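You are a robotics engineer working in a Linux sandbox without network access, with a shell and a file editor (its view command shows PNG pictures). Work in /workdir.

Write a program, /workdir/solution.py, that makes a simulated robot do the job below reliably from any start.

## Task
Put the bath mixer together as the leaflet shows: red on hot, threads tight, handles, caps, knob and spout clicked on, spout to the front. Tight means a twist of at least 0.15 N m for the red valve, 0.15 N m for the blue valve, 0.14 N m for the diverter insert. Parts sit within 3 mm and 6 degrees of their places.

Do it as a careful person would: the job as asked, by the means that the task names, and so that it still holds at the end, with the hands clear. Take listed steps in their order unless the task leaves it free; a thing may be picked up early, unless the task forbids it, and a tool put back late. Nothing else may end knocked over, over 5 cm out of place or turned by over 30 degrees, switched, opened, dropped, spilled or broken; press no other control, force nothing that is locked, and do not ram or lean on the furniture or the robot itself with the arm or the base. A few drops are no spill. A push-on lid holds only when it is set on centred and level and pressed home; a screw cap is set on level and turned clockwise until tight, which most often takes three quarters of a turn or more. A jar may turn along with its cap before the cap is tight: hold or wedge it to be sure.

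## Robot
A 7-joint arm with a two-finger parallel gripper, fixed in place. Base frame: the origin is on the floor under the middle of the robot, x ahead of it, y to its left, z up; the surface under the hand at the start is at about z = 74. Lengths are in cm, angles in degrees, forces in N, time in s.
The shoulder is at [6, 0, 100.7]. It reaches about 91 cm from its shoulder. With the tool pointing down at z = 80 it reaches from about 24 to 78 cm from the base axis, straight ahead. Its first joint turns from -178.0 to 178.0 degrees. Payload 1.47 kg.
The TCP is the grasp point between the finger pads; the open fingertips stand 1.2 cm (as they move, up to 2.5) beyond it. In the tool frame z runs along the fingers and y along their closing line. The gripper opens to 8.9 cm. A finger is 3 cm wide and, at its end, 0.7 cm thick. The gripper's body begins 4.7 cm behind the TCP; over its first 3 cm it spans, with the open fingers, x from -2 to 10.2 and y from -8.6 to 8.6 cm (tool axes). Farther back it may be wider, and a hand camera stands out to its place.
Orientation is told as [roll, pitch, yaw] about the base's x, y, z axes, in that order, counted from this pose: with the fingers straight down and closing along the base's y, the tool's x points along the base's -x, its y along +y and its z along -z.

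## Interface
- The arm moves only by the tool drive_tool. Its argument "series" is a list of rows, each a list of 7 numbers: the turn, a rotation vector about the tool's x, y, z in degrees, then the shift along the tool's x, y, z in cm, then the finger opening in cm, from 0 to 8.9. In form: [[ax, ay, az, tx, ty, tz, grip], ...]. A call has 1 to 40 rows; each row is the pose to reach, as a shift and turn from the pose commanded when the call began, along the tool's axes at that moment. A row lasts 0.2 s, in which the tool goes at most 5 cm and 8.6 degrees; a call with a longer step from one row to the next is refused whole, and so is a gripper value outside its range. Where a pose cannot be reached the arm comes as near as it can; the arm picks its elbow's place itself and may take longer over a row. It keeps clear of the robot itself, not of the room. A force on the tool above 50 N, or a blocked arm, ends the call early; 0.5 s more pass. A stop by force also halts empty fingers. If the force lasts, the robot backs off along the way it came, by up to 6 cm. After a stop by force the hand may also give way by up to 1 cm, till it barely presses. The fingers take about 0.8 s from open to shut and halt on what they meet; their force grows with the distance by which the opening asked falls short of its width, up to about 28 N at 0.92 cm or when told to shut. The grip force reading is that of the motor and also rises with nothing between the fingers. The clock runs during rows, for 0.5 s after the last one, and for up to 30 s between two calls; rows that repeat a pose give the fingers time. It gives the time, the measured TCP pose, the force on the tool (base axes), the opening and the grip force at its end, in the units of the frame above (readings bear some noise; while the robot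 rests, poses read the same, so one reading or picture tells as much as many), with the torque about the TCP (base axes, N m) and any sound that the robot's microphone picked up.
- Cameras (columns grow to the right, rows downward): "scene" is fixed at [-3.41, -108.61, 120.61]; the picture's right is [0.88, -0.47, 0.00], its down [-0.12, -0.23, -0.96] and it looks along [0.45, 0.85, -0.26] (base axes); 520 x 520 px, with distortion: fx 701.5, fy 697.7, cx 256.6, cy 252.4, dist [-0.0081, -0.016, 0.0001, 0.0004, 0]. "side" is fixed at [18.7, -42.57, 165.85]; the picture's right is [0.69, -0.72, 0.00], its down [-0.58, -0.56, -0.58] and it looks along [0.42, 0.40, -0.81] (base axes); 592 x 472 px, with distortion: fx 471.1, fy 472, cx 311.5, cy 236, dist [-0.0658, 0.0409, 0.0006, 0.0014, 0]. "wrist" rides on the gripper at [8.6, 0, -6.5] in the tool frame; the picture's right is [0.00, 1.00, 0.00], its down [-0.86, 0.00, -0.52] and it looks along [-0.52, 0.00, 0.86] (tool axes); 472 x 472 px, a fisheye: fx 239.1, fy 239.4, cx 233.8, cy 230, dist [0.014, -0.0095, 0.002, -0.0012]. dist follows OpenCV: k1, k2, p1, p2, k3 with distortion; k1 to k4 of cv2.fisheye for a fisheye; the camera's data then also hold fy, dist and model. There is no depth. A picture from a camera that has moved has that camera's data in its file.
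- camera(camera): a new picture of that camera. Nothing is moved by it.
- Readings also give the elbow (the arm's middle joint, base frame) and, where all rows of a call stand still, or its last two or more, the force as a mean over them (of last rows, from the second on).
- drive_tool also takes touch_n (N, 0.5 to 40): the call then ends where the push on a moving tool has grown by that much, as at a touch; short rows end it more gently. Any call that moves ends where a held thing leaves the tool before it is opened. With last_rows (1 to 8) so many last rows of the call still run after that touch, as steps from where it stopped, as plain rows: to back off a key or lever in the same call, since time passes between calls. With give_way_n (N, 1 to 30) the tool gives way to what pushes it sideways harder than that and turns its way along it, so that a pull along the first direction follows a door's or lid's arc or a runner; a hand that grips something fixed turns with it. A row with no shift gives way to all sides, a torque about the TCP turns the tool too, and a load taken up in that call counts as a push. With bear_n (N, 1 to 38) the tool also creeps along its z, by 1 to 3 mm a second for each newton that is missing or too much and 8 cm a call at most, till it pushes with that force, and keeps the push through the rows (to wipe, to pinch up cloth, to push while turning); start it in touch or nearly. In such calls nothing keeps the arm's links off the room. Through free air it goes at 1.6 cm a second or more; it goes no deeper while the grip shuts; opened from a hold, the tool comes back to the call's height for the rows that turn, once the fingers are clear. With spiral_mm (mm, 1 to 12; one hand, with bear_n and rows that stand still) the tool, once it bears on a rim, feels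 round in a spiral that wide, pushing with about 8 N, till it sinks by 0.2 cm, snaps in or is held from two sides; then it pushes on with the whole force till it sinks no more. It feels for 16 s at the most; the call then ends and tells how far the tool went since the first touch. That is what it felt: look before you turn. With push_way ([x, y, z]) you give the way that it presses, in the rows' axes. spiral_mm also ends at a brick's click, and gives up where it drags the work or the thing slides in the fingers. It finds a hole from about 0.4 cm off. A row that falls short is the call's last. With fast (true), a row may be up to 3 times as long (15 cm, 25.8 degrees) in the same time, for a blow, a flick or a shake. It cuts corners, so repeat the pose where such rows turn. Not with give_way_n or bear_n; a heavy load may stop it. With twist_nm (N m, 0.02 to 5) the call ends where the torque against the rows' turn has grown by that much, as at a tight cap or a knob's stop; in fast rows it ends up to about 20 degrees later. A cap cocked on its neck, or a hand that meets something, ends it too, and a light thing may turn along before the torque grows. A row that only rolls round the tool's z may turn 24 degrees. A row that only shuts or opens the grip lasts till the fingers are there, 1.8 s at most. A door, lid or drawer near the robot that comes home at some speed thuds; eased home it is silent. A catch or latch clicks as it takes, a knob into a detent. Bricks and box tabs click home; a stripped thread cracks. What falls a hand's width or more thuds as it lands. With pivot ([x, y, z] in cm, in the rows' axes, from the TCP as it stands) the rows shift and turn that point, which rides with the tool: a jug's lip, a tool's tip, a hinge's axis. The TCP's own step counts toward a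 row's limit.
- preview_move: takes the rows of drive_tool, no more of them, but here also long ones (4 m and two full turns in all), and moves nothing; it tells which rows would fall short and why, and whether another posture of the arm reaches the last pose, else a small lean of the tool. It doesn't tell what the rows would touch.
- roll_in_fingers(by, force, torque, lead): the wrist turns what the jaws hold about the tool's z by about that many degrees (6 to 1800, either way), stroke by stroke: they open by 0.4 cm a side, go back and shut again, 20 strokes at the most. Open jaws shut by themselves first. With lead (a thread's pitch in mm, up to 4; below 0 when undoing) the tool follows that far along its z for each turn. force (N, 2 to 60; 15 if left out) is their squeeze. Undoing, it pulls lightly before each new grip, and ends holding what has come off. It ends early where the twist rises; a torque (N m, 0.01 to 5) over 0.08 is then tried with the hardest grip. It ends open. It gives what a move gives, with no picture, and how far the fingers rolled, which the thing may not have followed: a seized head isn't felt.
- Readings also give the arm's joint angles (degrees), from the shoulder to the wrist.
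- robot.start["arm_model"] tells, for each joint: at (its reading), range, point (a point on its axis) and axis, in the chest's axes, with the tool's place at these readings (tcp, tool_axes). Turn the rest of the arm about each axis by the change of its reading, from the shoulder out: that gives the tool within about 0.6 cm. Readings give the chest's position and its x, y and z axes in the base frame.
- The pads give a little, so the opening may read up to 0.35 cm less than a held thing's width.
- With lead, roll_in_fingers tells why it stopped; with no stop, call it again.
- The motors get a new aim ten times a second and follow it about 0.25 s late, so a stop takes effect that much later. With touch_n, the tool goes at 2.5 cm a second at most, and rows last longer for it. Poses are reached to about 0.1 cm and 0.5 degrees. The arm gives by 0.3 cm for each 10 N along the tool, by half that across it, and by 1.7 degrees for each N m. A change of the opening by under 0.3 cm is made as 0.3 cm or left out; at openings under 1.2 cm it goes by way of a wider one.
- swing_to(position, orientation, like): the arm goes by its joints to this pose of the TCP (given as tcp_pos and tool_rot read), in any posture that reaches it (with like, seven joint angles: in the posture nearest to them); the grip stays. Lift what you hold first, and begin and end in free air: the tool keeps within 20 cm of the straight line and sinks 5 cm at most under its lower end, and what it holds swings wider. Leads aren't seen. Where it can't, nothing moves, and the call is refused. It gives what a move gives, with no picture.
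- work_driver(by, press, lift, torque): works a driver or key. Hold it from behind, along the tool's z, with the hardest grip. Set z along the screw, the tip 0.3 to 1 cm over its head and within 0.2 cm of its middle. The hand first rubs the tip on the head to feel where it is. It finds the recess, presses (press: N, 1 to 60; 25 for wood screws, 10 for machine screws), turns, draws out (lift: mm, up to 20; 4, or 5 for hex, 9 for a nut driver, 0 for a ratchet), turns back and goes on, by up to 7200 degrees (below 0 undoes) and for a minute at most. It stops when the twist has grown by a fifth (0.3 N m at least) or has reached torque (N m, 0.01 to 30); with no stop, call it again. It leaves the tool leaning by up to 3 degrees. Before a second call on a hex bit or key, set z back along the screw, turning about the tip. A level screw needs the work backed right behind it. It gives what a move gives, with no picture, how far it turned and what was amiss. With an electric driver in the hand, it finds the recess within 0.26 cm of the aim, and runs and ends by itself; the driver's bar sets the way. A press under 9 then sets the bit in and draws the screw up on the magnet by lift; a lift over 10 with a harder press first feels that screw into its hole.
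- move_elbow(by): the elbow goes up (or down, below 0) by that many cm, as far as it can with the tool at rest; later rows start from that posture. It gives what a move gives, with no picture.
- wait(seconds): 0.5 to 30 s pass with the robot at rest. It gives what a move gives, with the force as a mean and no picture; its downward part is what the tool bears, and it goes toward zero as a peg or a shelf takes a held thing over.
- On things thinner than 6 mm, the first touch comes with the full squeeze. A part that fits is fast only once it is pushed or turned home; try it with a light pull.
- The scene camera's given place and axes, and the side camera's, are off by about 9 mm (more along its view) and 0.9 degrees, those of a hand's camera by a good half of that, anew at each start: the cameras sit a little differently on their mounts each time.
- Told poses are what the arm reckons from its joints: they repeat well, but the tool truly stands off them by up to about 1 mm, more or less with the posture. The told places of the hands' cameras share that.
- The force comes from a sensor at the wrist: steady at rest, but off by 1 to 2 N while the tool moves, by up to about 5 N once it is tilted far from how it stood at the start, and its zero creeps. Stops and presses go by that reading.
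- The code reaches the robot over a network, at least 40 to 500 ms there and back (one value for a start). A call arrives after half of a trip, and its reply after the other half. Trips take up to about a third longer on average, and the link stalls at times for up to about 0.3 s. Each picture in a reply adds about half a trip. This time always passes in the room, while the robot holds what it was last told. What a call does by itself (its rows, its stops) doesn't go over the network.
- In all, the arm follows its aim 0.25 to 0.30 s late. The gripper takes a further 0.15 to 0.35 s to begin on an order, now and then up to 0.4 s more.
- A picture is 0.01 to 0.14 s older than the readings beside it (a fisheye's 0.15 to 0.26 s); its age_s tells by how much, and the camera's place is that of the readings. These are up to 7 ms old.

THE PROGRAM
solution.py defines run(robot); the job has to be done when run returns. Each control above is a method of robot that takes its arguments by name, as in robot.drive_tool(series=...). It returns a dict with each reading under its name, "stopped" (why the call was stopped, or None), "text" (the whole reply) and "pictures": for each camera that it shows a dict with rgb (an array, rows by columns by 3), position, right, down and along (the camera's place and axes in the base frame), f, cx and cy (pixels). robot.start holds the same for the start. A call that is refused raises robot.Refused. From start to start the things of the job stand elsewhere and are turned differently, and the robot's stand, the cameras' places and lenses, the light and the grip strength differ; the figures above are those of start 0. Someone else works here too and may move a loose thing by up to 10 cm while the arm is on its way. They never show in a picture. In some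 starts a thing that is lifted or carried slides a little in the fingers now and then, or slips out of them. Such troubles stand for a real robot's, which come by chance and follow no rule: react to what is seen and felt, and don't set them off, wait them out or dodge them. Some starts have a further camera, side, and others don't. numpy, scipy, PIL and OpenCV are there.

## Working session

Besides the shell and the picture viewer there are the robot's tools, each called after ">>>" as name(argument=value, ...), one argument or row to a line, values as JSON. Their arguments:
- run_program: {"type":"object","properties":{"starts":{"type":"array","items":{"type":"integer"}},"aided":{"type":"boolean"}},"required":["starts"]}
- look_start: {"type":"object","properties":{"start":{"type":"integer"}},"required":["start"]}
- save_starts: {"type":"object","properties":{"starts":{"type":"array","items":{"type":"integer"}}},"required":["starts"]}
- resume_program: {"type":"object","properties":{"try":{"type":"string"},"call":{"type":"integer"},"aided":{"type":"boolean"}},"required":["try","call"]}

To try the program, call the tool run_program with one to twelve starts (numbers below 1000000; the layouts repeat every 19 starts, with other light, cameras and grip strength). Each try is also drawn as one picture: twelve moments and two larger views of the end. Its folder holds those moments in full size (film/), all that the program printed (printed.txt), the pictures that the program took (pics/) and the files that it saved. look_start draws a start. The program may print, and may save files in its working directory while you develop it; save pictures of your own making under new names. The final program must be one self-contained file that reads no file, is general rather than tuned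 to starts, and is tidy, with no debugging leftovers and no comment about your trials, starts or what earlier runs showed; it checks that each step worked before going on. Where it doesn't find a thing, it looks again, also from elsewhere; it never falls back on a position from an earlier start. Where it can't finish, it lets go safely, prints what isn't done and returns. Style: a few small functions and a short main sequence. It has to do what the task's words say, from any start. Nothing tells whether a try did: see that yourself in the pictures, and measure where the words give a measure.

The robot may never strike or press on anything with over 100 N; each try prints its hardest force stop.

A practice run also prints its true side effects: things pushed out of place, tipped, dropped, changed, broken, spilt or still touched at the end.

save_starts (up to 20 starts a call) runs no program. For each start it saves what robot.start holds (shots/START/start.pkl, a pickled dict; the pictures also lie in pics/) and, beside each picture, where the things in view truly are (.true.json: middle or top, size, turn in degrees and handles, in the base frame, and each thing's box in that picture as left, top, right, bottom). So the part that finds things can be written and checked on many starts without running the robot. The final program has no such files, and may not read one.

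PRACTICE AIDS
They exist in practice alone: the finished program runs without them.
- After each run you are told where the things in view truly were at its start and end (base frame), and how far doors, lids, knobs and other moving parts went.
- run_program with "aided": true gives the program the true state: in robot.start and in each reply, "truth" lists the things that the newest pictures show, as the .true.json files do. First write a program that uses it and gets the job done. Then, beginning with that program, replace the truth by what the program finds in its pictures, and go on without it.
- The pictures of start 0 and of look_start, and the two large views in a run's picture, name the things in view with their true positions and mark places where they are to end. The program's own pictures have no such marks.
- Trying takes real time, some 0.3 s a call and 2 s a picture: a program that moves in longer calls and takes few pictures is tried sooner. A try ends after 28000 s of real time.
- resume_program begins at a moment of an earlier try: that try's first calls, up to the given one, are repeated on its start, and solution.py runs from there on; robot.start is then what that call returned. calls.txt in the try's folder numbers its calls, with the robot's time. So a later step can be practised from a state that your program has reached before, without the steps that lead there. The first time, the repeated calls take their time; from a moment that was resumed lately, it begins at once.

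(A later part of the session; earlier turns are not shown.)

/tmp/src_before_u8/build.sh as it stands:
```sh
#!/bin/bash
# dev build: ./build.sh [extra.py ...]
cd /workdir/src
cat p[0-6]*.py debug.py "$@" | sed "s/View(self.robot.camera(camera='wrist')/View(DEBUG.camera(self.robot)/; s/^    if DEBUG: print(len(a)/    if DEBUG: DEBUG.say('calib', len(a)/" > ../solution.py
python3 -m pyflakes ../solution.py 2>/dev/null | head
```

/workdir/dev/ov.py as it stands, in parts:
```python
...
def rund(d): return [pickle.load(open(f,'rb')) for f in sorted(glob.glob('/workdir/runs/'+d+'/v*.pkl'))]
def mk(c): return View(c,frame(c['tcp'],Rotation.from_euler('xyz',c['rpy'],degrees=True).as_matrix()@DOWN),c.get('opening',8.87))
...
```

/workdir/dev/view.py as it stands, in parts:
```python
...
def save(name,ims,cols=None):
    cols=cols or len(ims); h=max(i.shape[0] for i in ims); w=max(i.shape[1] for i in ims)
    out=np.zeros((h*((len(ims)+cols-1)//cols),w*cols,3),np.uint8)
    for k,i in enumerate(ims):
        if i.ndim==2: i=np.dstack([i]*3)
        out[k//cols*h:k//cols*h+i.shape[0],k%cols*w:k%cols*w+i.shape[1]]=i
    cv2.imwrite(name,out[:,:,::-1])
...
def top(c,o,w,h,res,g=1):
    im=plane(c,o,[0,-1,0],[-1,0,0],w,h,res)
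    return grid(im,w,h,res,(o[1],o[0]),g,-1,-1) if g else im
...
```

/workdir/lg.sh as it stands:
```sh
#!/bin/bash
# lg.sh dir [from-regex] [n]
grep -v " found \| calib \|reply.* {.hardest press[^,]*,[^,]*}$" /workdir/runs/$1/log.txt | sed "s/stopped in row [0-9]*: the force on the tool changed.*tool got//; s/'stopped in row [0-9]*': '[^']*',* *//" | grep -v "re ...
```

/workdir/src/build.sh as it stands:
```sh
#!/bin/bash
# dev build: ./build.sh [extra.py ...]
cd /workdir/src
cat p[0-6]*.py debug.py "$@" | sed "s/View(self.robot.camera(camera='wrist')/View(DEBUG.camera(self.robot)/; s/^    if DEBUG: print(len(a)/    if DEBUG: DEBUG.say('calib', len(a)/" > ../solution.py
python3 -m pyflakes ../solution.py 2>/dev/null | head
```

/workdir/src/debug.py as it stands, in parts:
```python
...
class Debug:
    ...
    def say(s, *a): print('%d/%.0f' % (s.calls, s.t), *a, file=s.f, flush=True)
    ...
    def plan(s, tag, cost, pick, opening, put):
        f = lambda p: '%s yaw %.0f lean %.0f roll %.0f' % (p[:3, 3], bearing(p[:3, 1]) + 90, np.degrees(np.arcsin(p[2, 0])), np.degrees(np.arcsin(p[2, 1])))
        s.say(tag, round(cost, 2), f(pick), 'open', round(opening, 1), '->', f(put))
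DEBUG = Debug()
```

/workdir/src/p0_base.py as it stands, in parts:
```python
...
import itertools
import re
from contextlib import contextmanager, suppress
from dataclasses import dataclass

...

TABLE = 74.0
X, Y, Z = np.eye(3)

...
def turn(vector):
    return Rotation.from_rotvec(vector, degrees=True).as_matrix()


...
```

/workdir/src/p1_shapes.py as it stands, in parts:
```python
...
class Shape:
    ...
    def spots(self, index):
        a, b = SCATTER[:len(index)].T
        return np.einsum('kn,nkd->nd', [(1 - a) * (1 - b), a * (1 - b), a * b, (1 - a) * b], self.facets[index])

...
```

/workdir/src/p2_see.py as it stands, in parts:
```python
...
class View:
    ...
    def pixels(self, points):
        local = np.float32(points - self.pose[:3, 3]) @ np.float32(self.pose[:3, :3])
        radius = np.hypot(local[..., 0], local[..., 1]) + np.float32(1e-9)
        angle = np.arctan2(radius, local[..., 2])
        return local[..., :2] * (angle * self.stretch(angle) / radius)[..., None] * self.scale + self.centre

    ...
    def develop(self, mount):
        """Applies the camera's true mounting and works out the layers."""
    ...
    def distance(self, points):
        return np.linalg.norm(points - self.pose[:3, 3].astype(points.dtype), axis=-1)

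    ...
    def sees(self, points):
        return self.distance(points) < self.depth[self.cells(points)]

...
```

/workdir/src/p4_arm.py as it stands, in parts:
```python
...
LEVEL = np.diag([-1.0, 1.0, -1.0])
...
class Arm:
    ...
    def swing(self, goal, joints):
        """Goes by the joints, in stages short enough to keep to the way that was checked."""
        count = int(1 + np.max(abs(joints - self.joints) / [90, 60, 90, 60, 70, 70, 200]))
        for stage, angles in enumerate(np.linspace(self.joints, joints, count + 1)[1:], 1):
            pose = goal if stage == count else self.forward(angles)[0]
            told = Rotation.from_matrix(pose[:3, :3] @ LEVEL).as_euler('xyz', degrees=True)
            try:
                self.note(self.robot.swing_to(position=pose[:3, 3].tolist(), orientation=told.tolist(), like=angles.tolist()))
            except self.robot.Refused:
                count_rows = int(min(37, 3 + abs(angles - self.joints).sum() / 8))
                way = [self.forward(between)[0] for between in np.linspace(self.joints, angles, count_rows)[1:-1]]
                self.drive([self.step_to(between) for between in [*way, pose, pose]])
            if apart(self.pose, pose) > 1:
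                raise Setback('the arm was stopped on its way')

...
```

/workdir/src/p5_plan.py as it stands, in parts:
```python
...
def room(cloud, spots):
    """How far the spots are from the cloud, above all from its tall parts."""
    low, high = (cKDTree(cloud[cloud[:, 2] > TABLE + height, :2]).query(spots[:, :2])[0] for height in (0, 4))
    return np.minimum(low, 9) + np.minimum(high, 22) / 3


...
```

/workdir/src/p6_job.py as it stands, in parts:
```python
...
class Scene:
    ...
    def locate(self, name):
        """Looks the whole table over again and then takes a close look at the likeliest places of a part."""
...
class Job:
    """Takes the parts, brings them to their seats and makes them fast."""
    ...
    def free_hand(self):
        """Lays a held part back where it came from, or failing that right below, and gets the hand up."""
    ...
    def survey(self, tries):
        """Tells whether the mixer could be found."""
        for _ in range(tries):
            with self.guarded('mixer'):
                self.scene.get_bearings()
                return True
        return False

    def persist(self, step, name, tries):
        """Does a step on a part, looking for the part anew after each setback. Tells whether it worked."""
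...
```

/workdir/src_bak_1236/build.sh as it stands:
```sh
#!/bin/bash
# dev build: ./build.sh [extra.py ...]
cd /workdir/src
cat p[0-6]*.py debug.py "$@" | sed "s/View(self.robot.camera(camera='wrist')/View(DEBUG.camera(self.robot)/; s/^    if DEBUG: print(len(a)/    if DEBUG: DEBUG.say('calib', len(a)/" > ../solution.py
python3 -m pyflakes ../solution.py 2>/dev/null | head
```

View /tmp/top.png

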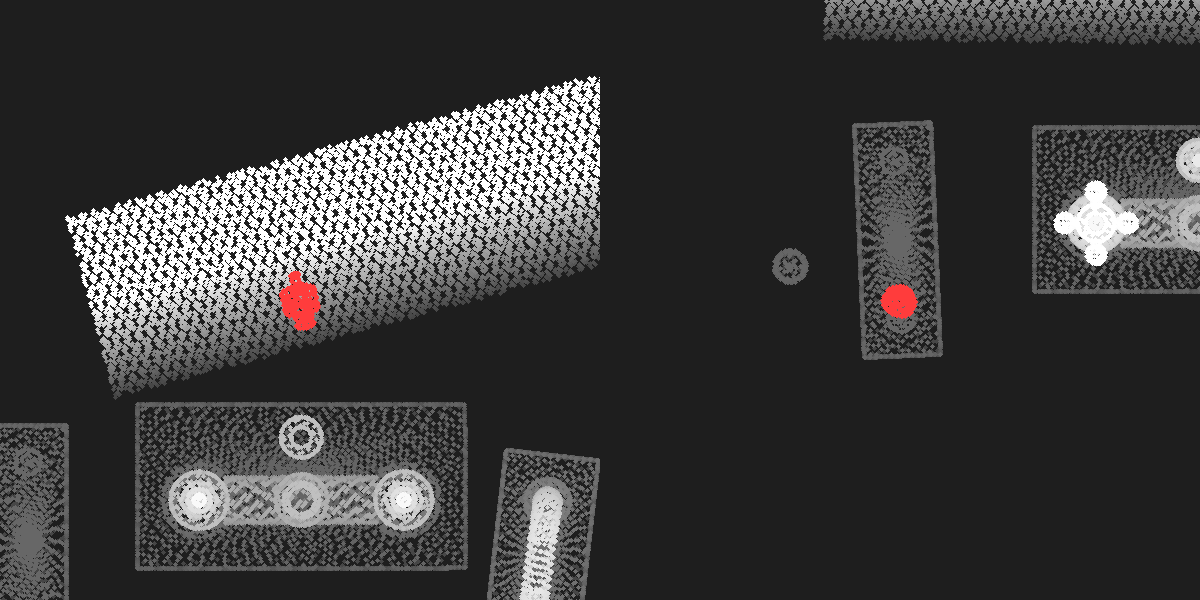

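```bash
cd /workdir; cat dev/mkres.py; sed -n 132,142p runs/034_start76/calls.txt | cut -c1-150
```

```text
#!/usr/bin/env python3
# mkres.py RUNDIR VIEW < body   : builds a resume program with the state saved in that view
import sys,pickle,numpy as np,subprocess,textwrap
c=pickle.load(open('/workdir/runs/%s/v%03d.pkl'%(sys.argv[1],int(sys.argv[2])),'rb'))
am=pickle.load(open('/workdir/shots/3/start.pkl','rb'))['arm_model']
L=lambda x: np.asarray(x).tolist()
src='''

def run(robot):
    robot.start.setdefault('arm_model', %r)
    job = Job(robot); DEBUG.job = job; arm, scene = job.arm, job.scene
    scene.known = {k: np.array(v) for k, v in %r.items()}
    scene.mount, scene.fixed = np.array(%r), %r
    arm.asked = arm.opening if arm.opening > .2 else 0
    known = scene.known
'''%({k:L(v) for k,v in am.items()},{k:L(v) for k,v in c['known'].items()},L(c['mount']),c['done'])
open('/tmp/extra.py','w').write(src+textwrap.indent(sys.stdin.read(),'    '))
subprocess.run(['/workdir/src/build.sh','/tmp/extra.py'])
132 429.0 s drive_tool
133 429.0 s camera
134 430.5 s drive_tool
135 430.6 s camera
136 432.1 s drive_tool
137 433.3 s drive_tool
138 434.7 s drive_tool
139 436.7 s drive_tool
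140 437.8 s drive_tool
141 439.7 s swing_to
142 444.8 s drive_tool
```

```bash
cd /workdir/dev; python3 mkres.py 034_start76 28 <<'E'
scene.locate('insert')
job.persist(job.fit_part, 'insert', 3)
job.free_hand()
E
```

```text
(no output)
```

>>> resume_program(
  try="034_start76",
  call=139,
  aided=true,
)

```text
start 76: the program ran to its end; ended at 698 s after 127 calls; force stops 0; side effects: none; picture: runs/035_start76/film.png
truly, at the start (base frame, cm): chrome shroud middle [73.5, 36.2, 75.1], turned 170.0 degrees; chrome shroud middle [65.9, 29.5, 75.1], turned -47.0 degrees; spout ring middle [41.0, 30.5, 74.5], turned -169.0 degrees; red valve middle [48.6, 27.7, 75.2], turned 149.0 degrees; blue valve middle [46.9, -7.7, 75.2], turned -137.0 degrees; red cross handle middle [47.5, -33.0, 75.3], turned 48.0 degrees; blue cross handle middle [64.7, -34.5, 75.3], turned -135.0 degrees; red index cap middle [53.6, -4.8, 74.8], turned -36.0 degrees; blue index cap middle [54.7, -20.6, 74.8], turned -38.0 degrees; diverter insert middle [64.5, -14.6, 75.2], turned 154.0 degrees; diverter knob middle [45.6, 37.8, 75.2], turned 153.0 degrees; swan spout middle [66.1, -23.4, 80.5], turned -103.0 degrees; spout holder middle [66.3, -23.5, 76.9], turned -103.0 degrees
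truly, at the end (base frame, cm): chrome shroud middle [73.5, 36.2, 75.1], turned 170.0 degrees; chrome shroud middle [65.9, 29.5, 75.1], turned -47.0 degrees; spout ring middle [41.0, 30.5, 74.5], turned -169.0 degrees; red valve middle [62.0, 6.5, 83.9], turned 165.0 degrees; blue valve middle [62.0, -8.5, 83.9], turned -150.0 degrees; red cross handle middle [47.5, -33.0, 75.3], turned 48.0 degrees; blue cross handle middle [64.7, -34.5, 75.3], turned -135.0 degrees; red index cap middle [53.6, -4.8, 74.8], turned -36.0 degrees; blue index cap middle [54.7, -20.6, 74.8], turned -38.0 degrees; diverter insert middle [66.6, -1.0, 83.6], turned -119.0 degrees; diverter knob middle [45.6, 37.8, 75.2], turned 153.0 degrees; swan spout middle [66.1, -23.4, 80.5], turned -103.0 degrees; leaflet middle [88.5, 5.2, 87.3], turned -84.0 degrees; valve holder middle [59.0, 19.0, 75.2], turned -90.0 degrees; spout holder middle [66.3, -23.5, 76.9], turned -103.0 degrees
```

```bash
cd /workdir; ./lg.sh 035_start76 | cut -c1-170; cd src; ./build.sh; grep -c "" ../solution.py; tail -5 ../solution.py | cut -c1-100
```

```text
31/472 guess insert 0.71 [ 67.82 -16.8 75.28] tilt 121 e [0.08 0. 0.02] tilt 123 yaw -77.0
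46/500 option insert 0.76 [ 67.78 -16.81 75.33] tilt 120 e [ 0.12 0.01 -0.03] tilt 123 yaw -77.0
46/500 option insert 0.79 [ 67.74 -16.78 75.4 ] tilt 124 e [ 0.16 -0.02 -0.1 ] tilt 123 yaw -77.0
46/500 guess insert 0.54 [ 67.44 -16.6 75.51] tilt 30 e [ 0.46 -0.2 -0.21] tilt 123 yaw -77.0
46/500 guess insert 0.3 [65.85 -1.12 83.8 ] tilt 0 e [ 2.05 -15.68 -8.5 ] tilt 123 yaw -77.0
46/500 ===== insert
60/518 option insert 0.76 [ 67.77 -16.79 75.35] tilt 122 e [ 0.13 -0.01 -0.05] tilt 123 yaw -77.0
60/518 option insert 0.8 [ 67.74 -16.78 75.4 ] tilt 124 e [ 0.16 -0.02 -0.1 ] tilt 123 yaw -77.0
60/518 plan 6.34 [ 68.25 -16.51 77.28] yaw -18 lean -5 roll 12 open 3.4 -> [ 35.96 -27.46 77.06] yaw -45 lean 30 roll 0
63/529 spot v17 0.66 moved [ 0.04 -0.13 0. ] e [ 0.12 0.11 -0.1 ] tilt 123 yaw -77.0
66/533 spot v18 0.55 moved [0.29 0.05 0. ] e [-0.15 0.11 -0.1 ] tilt 123 yaw -77.0
68/534 gripped v19 o 2.43 e [ 0.02 -0.08 -0.1 ] tilt 121 yaw -83.0 
81/556 NEW PLACE diverter insert [36.7, -28.3, 75.2] tilt 90
90/567 option insert 0.58 [ 36.58 -28.27 75.21] tilt 89 e [ 0.12 -0.03 -0.01] tilt 90 yaw -135.0
90/567 option insert 0.64 [ 36.57 -28.25 75.25] tilt 90 e [ 0.13 -0.05 -0.05] tilt 90 yaw -135.0
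90/567 plan 7.62 [ 37.46 -29.15 77.1 ] yaw -45 lean -22 roll 0 open 4.1 -> [64.63 -0.99 85.26] yaw -0 lean 67 roll 0
93/576 spot v24 0.6 moved [-0.21 0.04 0. ] e [ 0.31 -0.13 -0.05] tilt 90 yaw -135.0
96/580 spot v25 0.61 moved [ 0.09 -0.04 0. ] e [ 0.25 -0.06 -0.05] tilt 90 yaw -135.0
98/581 gripped v26 o 2.43 e [ 0.23 -0.2 -0.05] tilt 90 yaw -134.0 
104/591 above v27 o 2.43 e [ 0.05 -0.08 0.29] tilt 0 yaw -118.0 
107/594 touched v28 o 2.43 e [0.1 0.01 0.32] tilt 1 yaw -119.0 from goal [ 0.03 -0.02 -0.22]
116/682 reply [66.58, -0.95, 85.73] [-0.3, 0.5, -0.6] 3.71 the twist at the wrist rose to the torque asked for {'fingers rolled': 1029.0, 'strokes': 8}
123/694 top -0.11 0
123/694 press [-0.4 0.7 0.4] -0.11 0
125/695 true [([66.6, -1.0, 83.6], -119.0, 0)]
1498
        s.camera(s.job.arm.robot); s.say('true', [(x['centre'], x['yaw'], x['tilt']) for x in s.trut
    def plan(s, tag, cost, pick, opening, put):
        f = lambda p: '%s yaw %.0f lean %.0f roll %.0f' % (p[:3, 3], bearing(p[:3, 1]) + 90, np.degr
        s.say(tag, round(cost, 2), f(pick), 'open', round(opening, 1), '->', f(put))
DEBUG = Debug()
```

```bash
cd /workdir/src; cat > /tmp/extra.py <<'E'


def run(robot):
    job = Job(robot); DEBUG.job = job
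    job.survey(1)
    for name in ['insert', 'red cap', 'ring', 'blue valve', 'red handle', 'knob']:
        DEBUG.say('=====', name, job.scene.known[name][:3, 3])
        job.persist(job.dislodge, name, 1)
    job.free_hand()
E
./build.sh /tmp/extra.py
```

```text
(no output)
```

>>> run_program(
  starts=[76,77],
  aided=true,
)

```text
start 76: the program ran to its end; ended at 304 s after 167 calls; force stops 0; side effects: none; picture: runs/036_start76/film.png
truly, at the start (base frame, cm): chrome shroud middle [73.5, 36.2, 75.1], turned 170.0 degrees; chrome shroud middle [65.9, 29.5, 75.1], turned -47.0 degrees; spout ring middle [41.0, 30.5, 74.5], turned -169.0 degrees; red valve middle [48.6, 27.7, 75.2], turned 149.0 degrees; blue valve middle [46.9, -7.7, 75.2], turned -137.0 degrees; red cross handle middle [47.5, -33.0, 75.3], turned 48.0 degrees; blue cross handle middle [64.7, -34.5, 75.3], turned -135.0 degrees; red index cap middle [53.6, -4.8, 74.8], turned -36.0 degrees; blue index cap middle [54.7, -20.6, 74.8], turned -38.0 degrees; diverter insert middle [64.5, -14.6, 75.2], turned 154.0 degrees; diverter knob middle [45.6, 37.8, 75.2], turned 153.0 degrees; swan spout middle [66.1, -23.4, 80.5], turned -103.0 degrees; spout holder middle [66.3, -23.5, 76.9], turned -103.0 degrees
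truly, at the end (base frame, cm): chrome shroud middle [73.5, 36.2, 75.1], turned 170.0 degrees; chrome shroud middle [65.9, 29.5, 75.1], turned -47.0 degrees; spout ring middle [39.0, 36.6, 74.5], turned 160.0 degrees; red valve middle [48.6, 27.7, 75.2], turned 149.0 degrees; blue valve middle [40.1, -6.6, 75.2], turned -40.0 degrees; red cross handle middle [40.4, -32.2, 75.3], turned 50.0 degrees; blue cross handle middle [64.7, -34.5, 75.3], turned -135.0 degrees; red index cap middle [47.8, 1.4, 74.8], turned -34.0 degrees; blue index cap middle [54.7, -20.6, 74.8], turned -38.0 degrees; diverter insert middle [60.6, -14.7, 75.2], turned -126.0 degrees; diverter knob middle [49.4, 40.1, 75.2], turned 154.0 degrees; swan spout middle [66.1, -23.4, 80.5], turned -103.0 degrees; valve holder middle [59.0, 19.0, 75.2], turned -90.0 degrees

start 77: the program ran to its end; ended at 298 s after 170 calls; force stops 0; side effects: none; picture: runs/036_start77/film.png
truly, at the start (base frame, cm): chrome shroud middle [45.1, 18.3, 75.1], turned -48.0 degrees; chrome shroud middle [62.7, 31.8, 75.1], turned 178.0 degrees; spout ring middle [76.8, 17.7, 74.5], turned -141.0 degrees; red valve middle [77.7, 5.0, 75.2], turned -90.0 degrees; blue valve middle [77.3, -8.0, 75.2], turned 168.0 degrees; red cross handle middle [42.2, -36.6, 75.3], turned -82.0 degrees; blue cross handle middle [55.2, -42.7, 75.3], turned -84.0 degrees; red index cap middle [45.0, -13.6, 74.8], turned 173.0 degrees; blue index cap middle [51.4, -26.3, 74.8], turned -102.0 degrees; diverter insert middle [64.7, 5.4, 75.2], turned -19.0 degrees; diverter knob middle [51.4, -5.9, 75.2], turned -9.0 degrees; swan spout middle [64.6, -30.4, 80.5], turned -83.0 degrees
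truly, at the end (base frame, cm): chrome shroud middle [45.1, 18.3, 75.1], turned -48.0 degrees; chrome shroud middle [62.7, 31.8, 75.1], turned 178.0 degrees; spout ring middle [72.2, 22.8, 74.5], turned -147.0 degrees; red valve middle [77.7, 5.0, 75.2], turned -90.0 degrees; blue valve middle [76.0, -3.7, 75.2], turned -127.0 degrees; red cross handle middle [36.8, -31.3, 75.3], turned -90.0 degrees; blue cross handle middle [55.2, -42.7, 75.3], turned -84.0 degrees; red index cap middle [38.3, -8.9, 74.8], turned 143.0 degrees; blue index cap middle [51.4, -26.3, 74.8], turned -102.0 degrees; diverter insert middle [67.9, 10.4, 75.2], turned 121.0 degrees; diverter knob middle [46.9, -12.8, 75.2], turned -27.0 degrees; swan spout middle [64.6, -30.4, 80.5], turned -83.0 degrees; valve holder middle [53.1, 5.9, 75.2], turned -68.0 degrees; spout holder middle [64.8, -30.4, 76.9], turned -83.0 degrees
```

```bash
cd /workdir; src/build.sh; ./lg.sh 036_start76 | cut -c1-170; ./lg.sh 036_start77 | cut -c1-170
```

```text
53/65 mixer [61.87 -1.02 74. ] -0.000797087002422789 mount [0.55 0.1 0.5 ] [ 0.22 -0.02 -0.43] 7
53/65 hot 6 [0.083, 0.0, 0.0, 0.036]
53/65 ===== insert [ 62.46 -13.7 75.25]
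53/65 push 0 [ 68.42 -15.21 76.78] yaw -30 lean 0 roll 0 open 0 -> [ 63.42 -15.21 76.78] yaw -30 lean 0 roll 0
63/115 NEW PLACE diverter insert [60.6, -14.7, 75.2] tilt 90
72/126 option insert 0.52 [ 60.45 -14.7 75.05] tilt 83 e [ 0.15 -0. 0.15] tilt 90 yaw -126.0
72/126 option insert 0.59 [ 60.44 -14.71 75.25] tilt 90 e [ 0.16 0.01 -0.05] tilt 90 yaw -126.0
72/126 ===== red cap [53.46 -4.74 74. ]
72/126 push 0 [54.67 -6.83 77.08] yaw 45 lean 15 roll 0 open 0 -> [48.3 -0.47 77.08] yaw 45 lean 15 roll 0
84/151 NEW PLACE red index cap [47.8, 1.4, 74.8] tilt 0
93/162 option red cap 0.9 [47.71 1.41 74.79] tilt 11 e [ 0.09 -0.01 0.01] tilt 0 yaw -34.0
93/162 option red cap 0.93 [47.67 1.37 74.8 ] tilt 0 e [0.13 0.03 0. ] tilt 0 yaw -34.0
93/162 ===== ring [40.95 30.46 74. ]
93/162 push 0 [43.77 27.64 76.78] yaw 0 lean 0 roll 0 open 0 -> [37.4 34.01 76.78] yaw 0 lean 0 roll 0
102/186 NEW PLACE spout ring [39.0, 36.6, 74.5] tilt 0
111/196 option ring 1.21 [38.93 36.48 74.45] tilt 179 e [0.07 0.12 0.05] tilt 0 yaw 160.0
111/196 option ring 1.26 [38.92 36.47 74.5 ] tilt 0 e [0.08 0.13 0. ] tilt 0 yaw 160.0
111/196 ===== blue valve [43.92 -8.4 75.2 ]
111/196 push 0 [51.33 -9.15 76.78] yaw 30 lean 0 roll 0 open 0 -> [42.63 -6.82 76.78] yaw 30 lean 0 roll 0
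120/219 NEW PLACE blue valve [40.1, -6.6, 75.2] tilt 90
129/229 option blue valve 0.72 [39.95 -6.62 75.24] tilt 89 e [ 0.15 0.02 -0.04] tilt 90 yaw -40.0
129/229 option blue valve 0.78 [39.95 -6.62 75.2 ] tilt 90 e [0.15 0.02 0. ] tilt 90 yaw -40.0
129/229 ===== red handle [ 47.34 -32.96 74. ]
129/229 push 0 [ 52.03 -34.22 76.78] yaw 0 lean 0 roll 0 open 0 -> [ 43.33 -31.89 76.78] yaw 0 lean 0 roll 0
138/254 NEW PLACE red cross handle [40.4, -32.2, 75.3] tilt 0
147/264 option red handle 0.75 [ 40.26 -32.2 75.36] tilt 1 e [ 0.14 -0. -0.06] tilt 0 yaw 50.0
147/264 option red handle 0.82 [ 40.26 -32.2 75.3 ] tilt 0 e [ 0.14 -0. 0. ] tilt 0 yaw 50.0
147/264 ===== knob [45.41 37.7 74. ]
147/264 push 0 [42.64 36.11 76.78] yaw 30 lean 0 roll 0 open 0 -> [46.97 38.61 76.78] yaw 30 lean 0 roll 0
156/287 NEW PLACE diverter knob [49.4, 40.1, 75.2] tilt 0
165/298 option knob 0.89 [49.35 40.02 75.14] tilt 8 e [0.05 0.08 0.06] tilt 0 yaw 154.0
165/298 option knob 0.93 [49.25 39.99 75.2 ] tilt 0 e [0.15 0.11 0. ] tilt 0 yaw 154.0
53/61 mixer [ 61.94 -10.95 74. ] -0.031919558236407325 mount [ 0.04 -0.25 -0.17] [-0.15 0.24 -0.27] 7
53/61 hot 6 [0.097, 0.0, 0.0, 0.03]
53/61 ===== insert [66.69 4.73 75.25]
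53/61 push 0 [62.45 2.83 76.78] yaw 90 lean 0 roll 0 open 0 -> [67.4 7.78 76.78] yaw 90 lean 0 roll 0
63/100 NEW PLACE diverter insert [67.9, 10.4, 75.2] tilt 90
72/111 option insert 0.57 [67.86 10.44 75.31] tilt 89 e [ 0.04 -0.04 -0.11] tilt 90 yaw 121.0
72/111 option insert 0.62 [67.86 10.44 75.25] tilt 90 e [ 0.04 -0.04 -0.05] tilt 90 yaw 121.0
72/111 ===== red cap [ 44.87 -13.58 74. ]
72/111 push 0 [ 47.72 -15.23 76.78] yaw 0 lean 0 roll 0 open 0 -> [ 39.93 -10.73 76.78] yaw 0 lean 0 roll 0
83/138 NEW PLACE red index cap [38.3, -8.9, 74.8] tilt 0
92/149 option red cap 0.91 [38.21 -8.86 74.73] tilt 8 e [ 0.09 -0.04 0.07] tilt 0 yaw 143.0
92/149 option red cap 0.96 [38.2 -8.86 74.8 ] tilt 0 e [ 0.1 -0.04 0. ] tilt 0 yaw 143.0
92/149 ===== ring [76.69 17.74 74. ]
92/149 push 0 [79.56 15.45 77.08] yaw 210 lean -15 roll 0 open 0 -> [71.76 19.95 77.08] yaw 210 lean -15 roll 0
103/174 NEW PLACE spout ring [72.2, 22.8, 74.5] tilt 0
112/184 option ring 1.2 [72.15 22.82 74.42] tilt 1 e [ 0.05 -0.02 0.08] tilt 0 yaw -147.0
112/184 option ring 1.21 [72.13 22.82 74.5 ] tilt 0 e [ 0.07 -0.02 0. ] tilt 0 yaw -147.0
112/184 ===== blue valve [75.01 -5.99 75.2 ]
112/184 push 0 [ 78.89 -12.18 77.08] yaw 0 lean 15 roll 0 open 0 -> [75.39 -6.11 77.08] yaw 0 lean 15 roll 0
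121/208 NEW PLACE blue valve [76.0, -3.7, 75.2] tilt 90
130/218 option blue valve 0.74 [75.91 -3.67 75.21] tilt 90 e [ 0.09 -0.03 -0.01] tilt 90 yaw -127.0
130/218 option blue valve 0.8 [75.91 -3.67 75.2 ] tilt 90 e [ 0.09 -0.03 0. ] tilt 90 yaw -127.0
130/218 ===== red handle [ 42.13 -36.51 74. ]
130/218 push 0 [ 45.34 -39.73 76.78] yaw 0 lean 0 roll 0 open 0 -> [ 38.97 -33.37 76.78] yaw 0 lean 0 roll 0
141/247 NEW PLACE red cross handle [36.8, -31.3, 75.3] tilt 0
150/257 option red handle 0.79 [ 36.7 -31.26 75.33] tilt 0 e [ 0.1 -0.04 -0.03] tilt 0 yaw -90.0
150/257 option red handle 0.85 [ 36.7 -31.26 75.3 ] tilt 0 e [ 0.1 -0.04 0. ] tilt 0 yaw -90.0
150/257 ===== knob [51.36 -5.8 74. ]
150/257 push 0 [53.01 -2.91 76.78] yaw 45 lean 0 roll 0 open 0 -> [ 48.51 -10.71 76.78] yaw 45 lean 0 roll 0
159/282 NEW PLACE diverter knob [46.9, -12.8, 75.2] tilt 0
168/292 option knob 0.9 [ 46.81 -12.69 75.1 ] tilt 6 e [ 0.09 -0.11 0.1 ] tilt 0 yaw -27.0
168/292 option knob 0.93 [ 46.78 -12.72 75.2 ] tilt 0 e [ 0.12 -0.08 0. ] tilt 0 yaw -27.0
```

```bash
cd /workdir/dev; cat > edge.py <<'E'
from ov import *
from PIL import Image
ims=[]
for d in ('034_start76','034_start77','034_start84','034_start89'):
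    C=rund(d)[:9]; V=[mk(c) for c in C]; m=rund(d)[20]['mount']
    P=np.stack(np.meshgrid(np.arange(110,0,-.4),np.arange(75,-75,-.4),[74.],indexing='ij'),-1)[:,:,0].astype(np.float32)
    best=np.full(P.shape[:2],999.); im=np.zeros((*P.shape[:2],3),np.uint8)
    for v in V:
        v.develop(m); dist=np.where(v.sees(P),v.distance(P),999); s=cv2.remap(v.picture['rgb'],v.pixels(P),None,cv2.INTER_LINEAR)
        im[dist<best]=s[dist<best]; best=np.minimum(best,dist)
    for x in (20,30): im[int((110-x)/.4),::4]=(255,0,0)
    for y in (-50,50): im[::4,int((75-y)/.4)]=(255,0,0)
    ims.append(im)
Image.fromarray(np.vstack([np.hstack(ims[:2]),np.hstack(ims[2:])])).resize((1125,825)).save('/tmp/top.png')
E
export OMP_NUM_THREADS=1 OPENBLAS_NUM_THREADS=1; python3 edge.py
```

```text
(no output)
```

View /tmp/top.png

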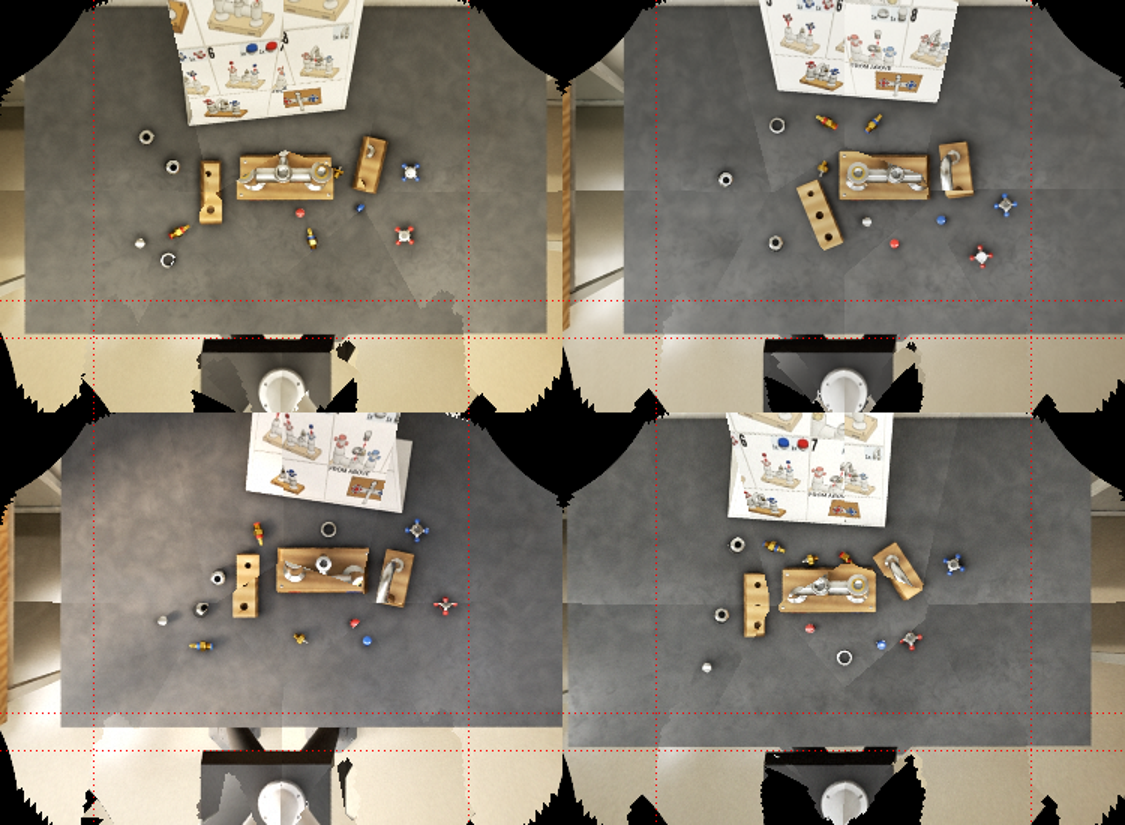

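```bash
cd /workdir/src; python3 - <<'E'
def sub(f,a,b):
    s=open(f).read(); assert s.count(a)==1,(f,a,s.count(a)); open(f,'w').write(s.replace(a,b))
sub('p5_plan.py','''    """How far the spots are from the cloud, above all from its tall parts."""''','''    """How far the spots are from the cloud, above all from its tall parts, and from the table's front edge."""''')
sub('p5_plan.py','''    return np.minimum(low, 9) + np.minimum(high, 22) / 3
''','''    return np.minimum(low, 9) + np.minimum(high, 22) / 3 + np.minimum(spots[:, 0], 40)
''')
sub('p4_arm.py','''            told = Rotation.from_matrix(pose[:3, :3] @ LEVEL).as_euler('xyz', degrees=True)
''','''            told = Rotation.from_matrix(pose[:3, :3] @ turn(0.01 * Y) @ LEVEL).as_euler('xyz', degrees=True)
''')
sub('debug.py','np.arcsin(p[2, 0])','np.arcsin(p[2, 0] * .99999)')
sub('debug.py','np.arcsin(p[2, 1])','np.arcsin(p[2, 1] * .99999)')
E
git diff --stat 2>/dev/null | tail -1; sed -i 's/ @ turn(0.01 \* Y) @ LEVEL/ @ LEVEL/' p4_arm.py; cd ../dev; export OMP_NUM_THREADS=1 OPENBLAS_NUM_THREADS=1; (timeout 560 python3 mock.py q 0 1 2 3 4 5 6 7 8 9 | bash fmt.sh > /tmp/o1.txt) & timeout 560 python3 mock.py q 10 11 12 13 14 15 16 17 18 | bash fmt.sh > /tmp/o2.txt; wait; cat /tmp/o1.txt /tmp/o2.txt
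```

```text
0
    insert 7 [8.5 w0.6 l0>l0 t90>90]  [7.6 w2.5 l-22>l67 t90>0] 
1
2
3
    insert 6 [4.8 w1.3 l0>l0 t90>90]  [7.6 w2.5 l-30>l60 t90>0] 
4
   room 21 [28.6 w2.0 l-30 r-12>l27 r15 t39>95]
    insert 10 [5.4 w2.5 l25 r14>l0 t65>90]  [7.6 w2.5 l-30>l60 t90>0] 
5
6
7
8
9
      unreachable  [77.39 17.77 85.18]
10
    red valve 4s  [1.1 w2.6 l0>l0 t90>90]  [7.1 w2.6 l-15>l75 t90>0] 
    insert 12 [0.2 w2.5 l0>l0 t90>90]  [7.6 w2.5 l-30>l60 t90>0] 
11
12
13
    red valve 20s  [9.2 w1.6 l7 r-15>l7 t90>90]  [7.1 w2.6 l-15>l75 t90>0] 
    insert 11 [6.1 w4.2 l0>l0 t90>90]  [7.6 w2.5 l-22>l67 t90>0] 
14
    red valve 5s  [0.9 w2.6 l7>l7 t90>90]  [7.1 w2.6 l-15>l75 t90>0] 
    insert 9 [2.8 w2.5 l0 r-15>l0 t90>90]  [7.6 w2.5 l-22>l67 t90>0] 
15
16
17
    insert 7 [6.7 w1.3 l7>l7 t90>90]  [7.6 w2.5 l-22>l67 t90>0] 
18
```

```bash
cd /workdir/src; python3 - <<'E'
def sub(f,a,b):
    s=open(f).read(); assert s.count(a)==1,(f,a,s.count(a)); open(f,'w').write(s.replace(a,b))
sub('p0_base.py','import re\n','import re\nimport warnings\n')
sub('p0_base.py','''TABLE = 74.0
''','''warnings.filterwarnings('ignore', 'Gimbal lock')        # a level tool has many equivalent angles, and any will do

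TABLE = 74.0
''')
E
./build.sh
```

```text
(no output)
```

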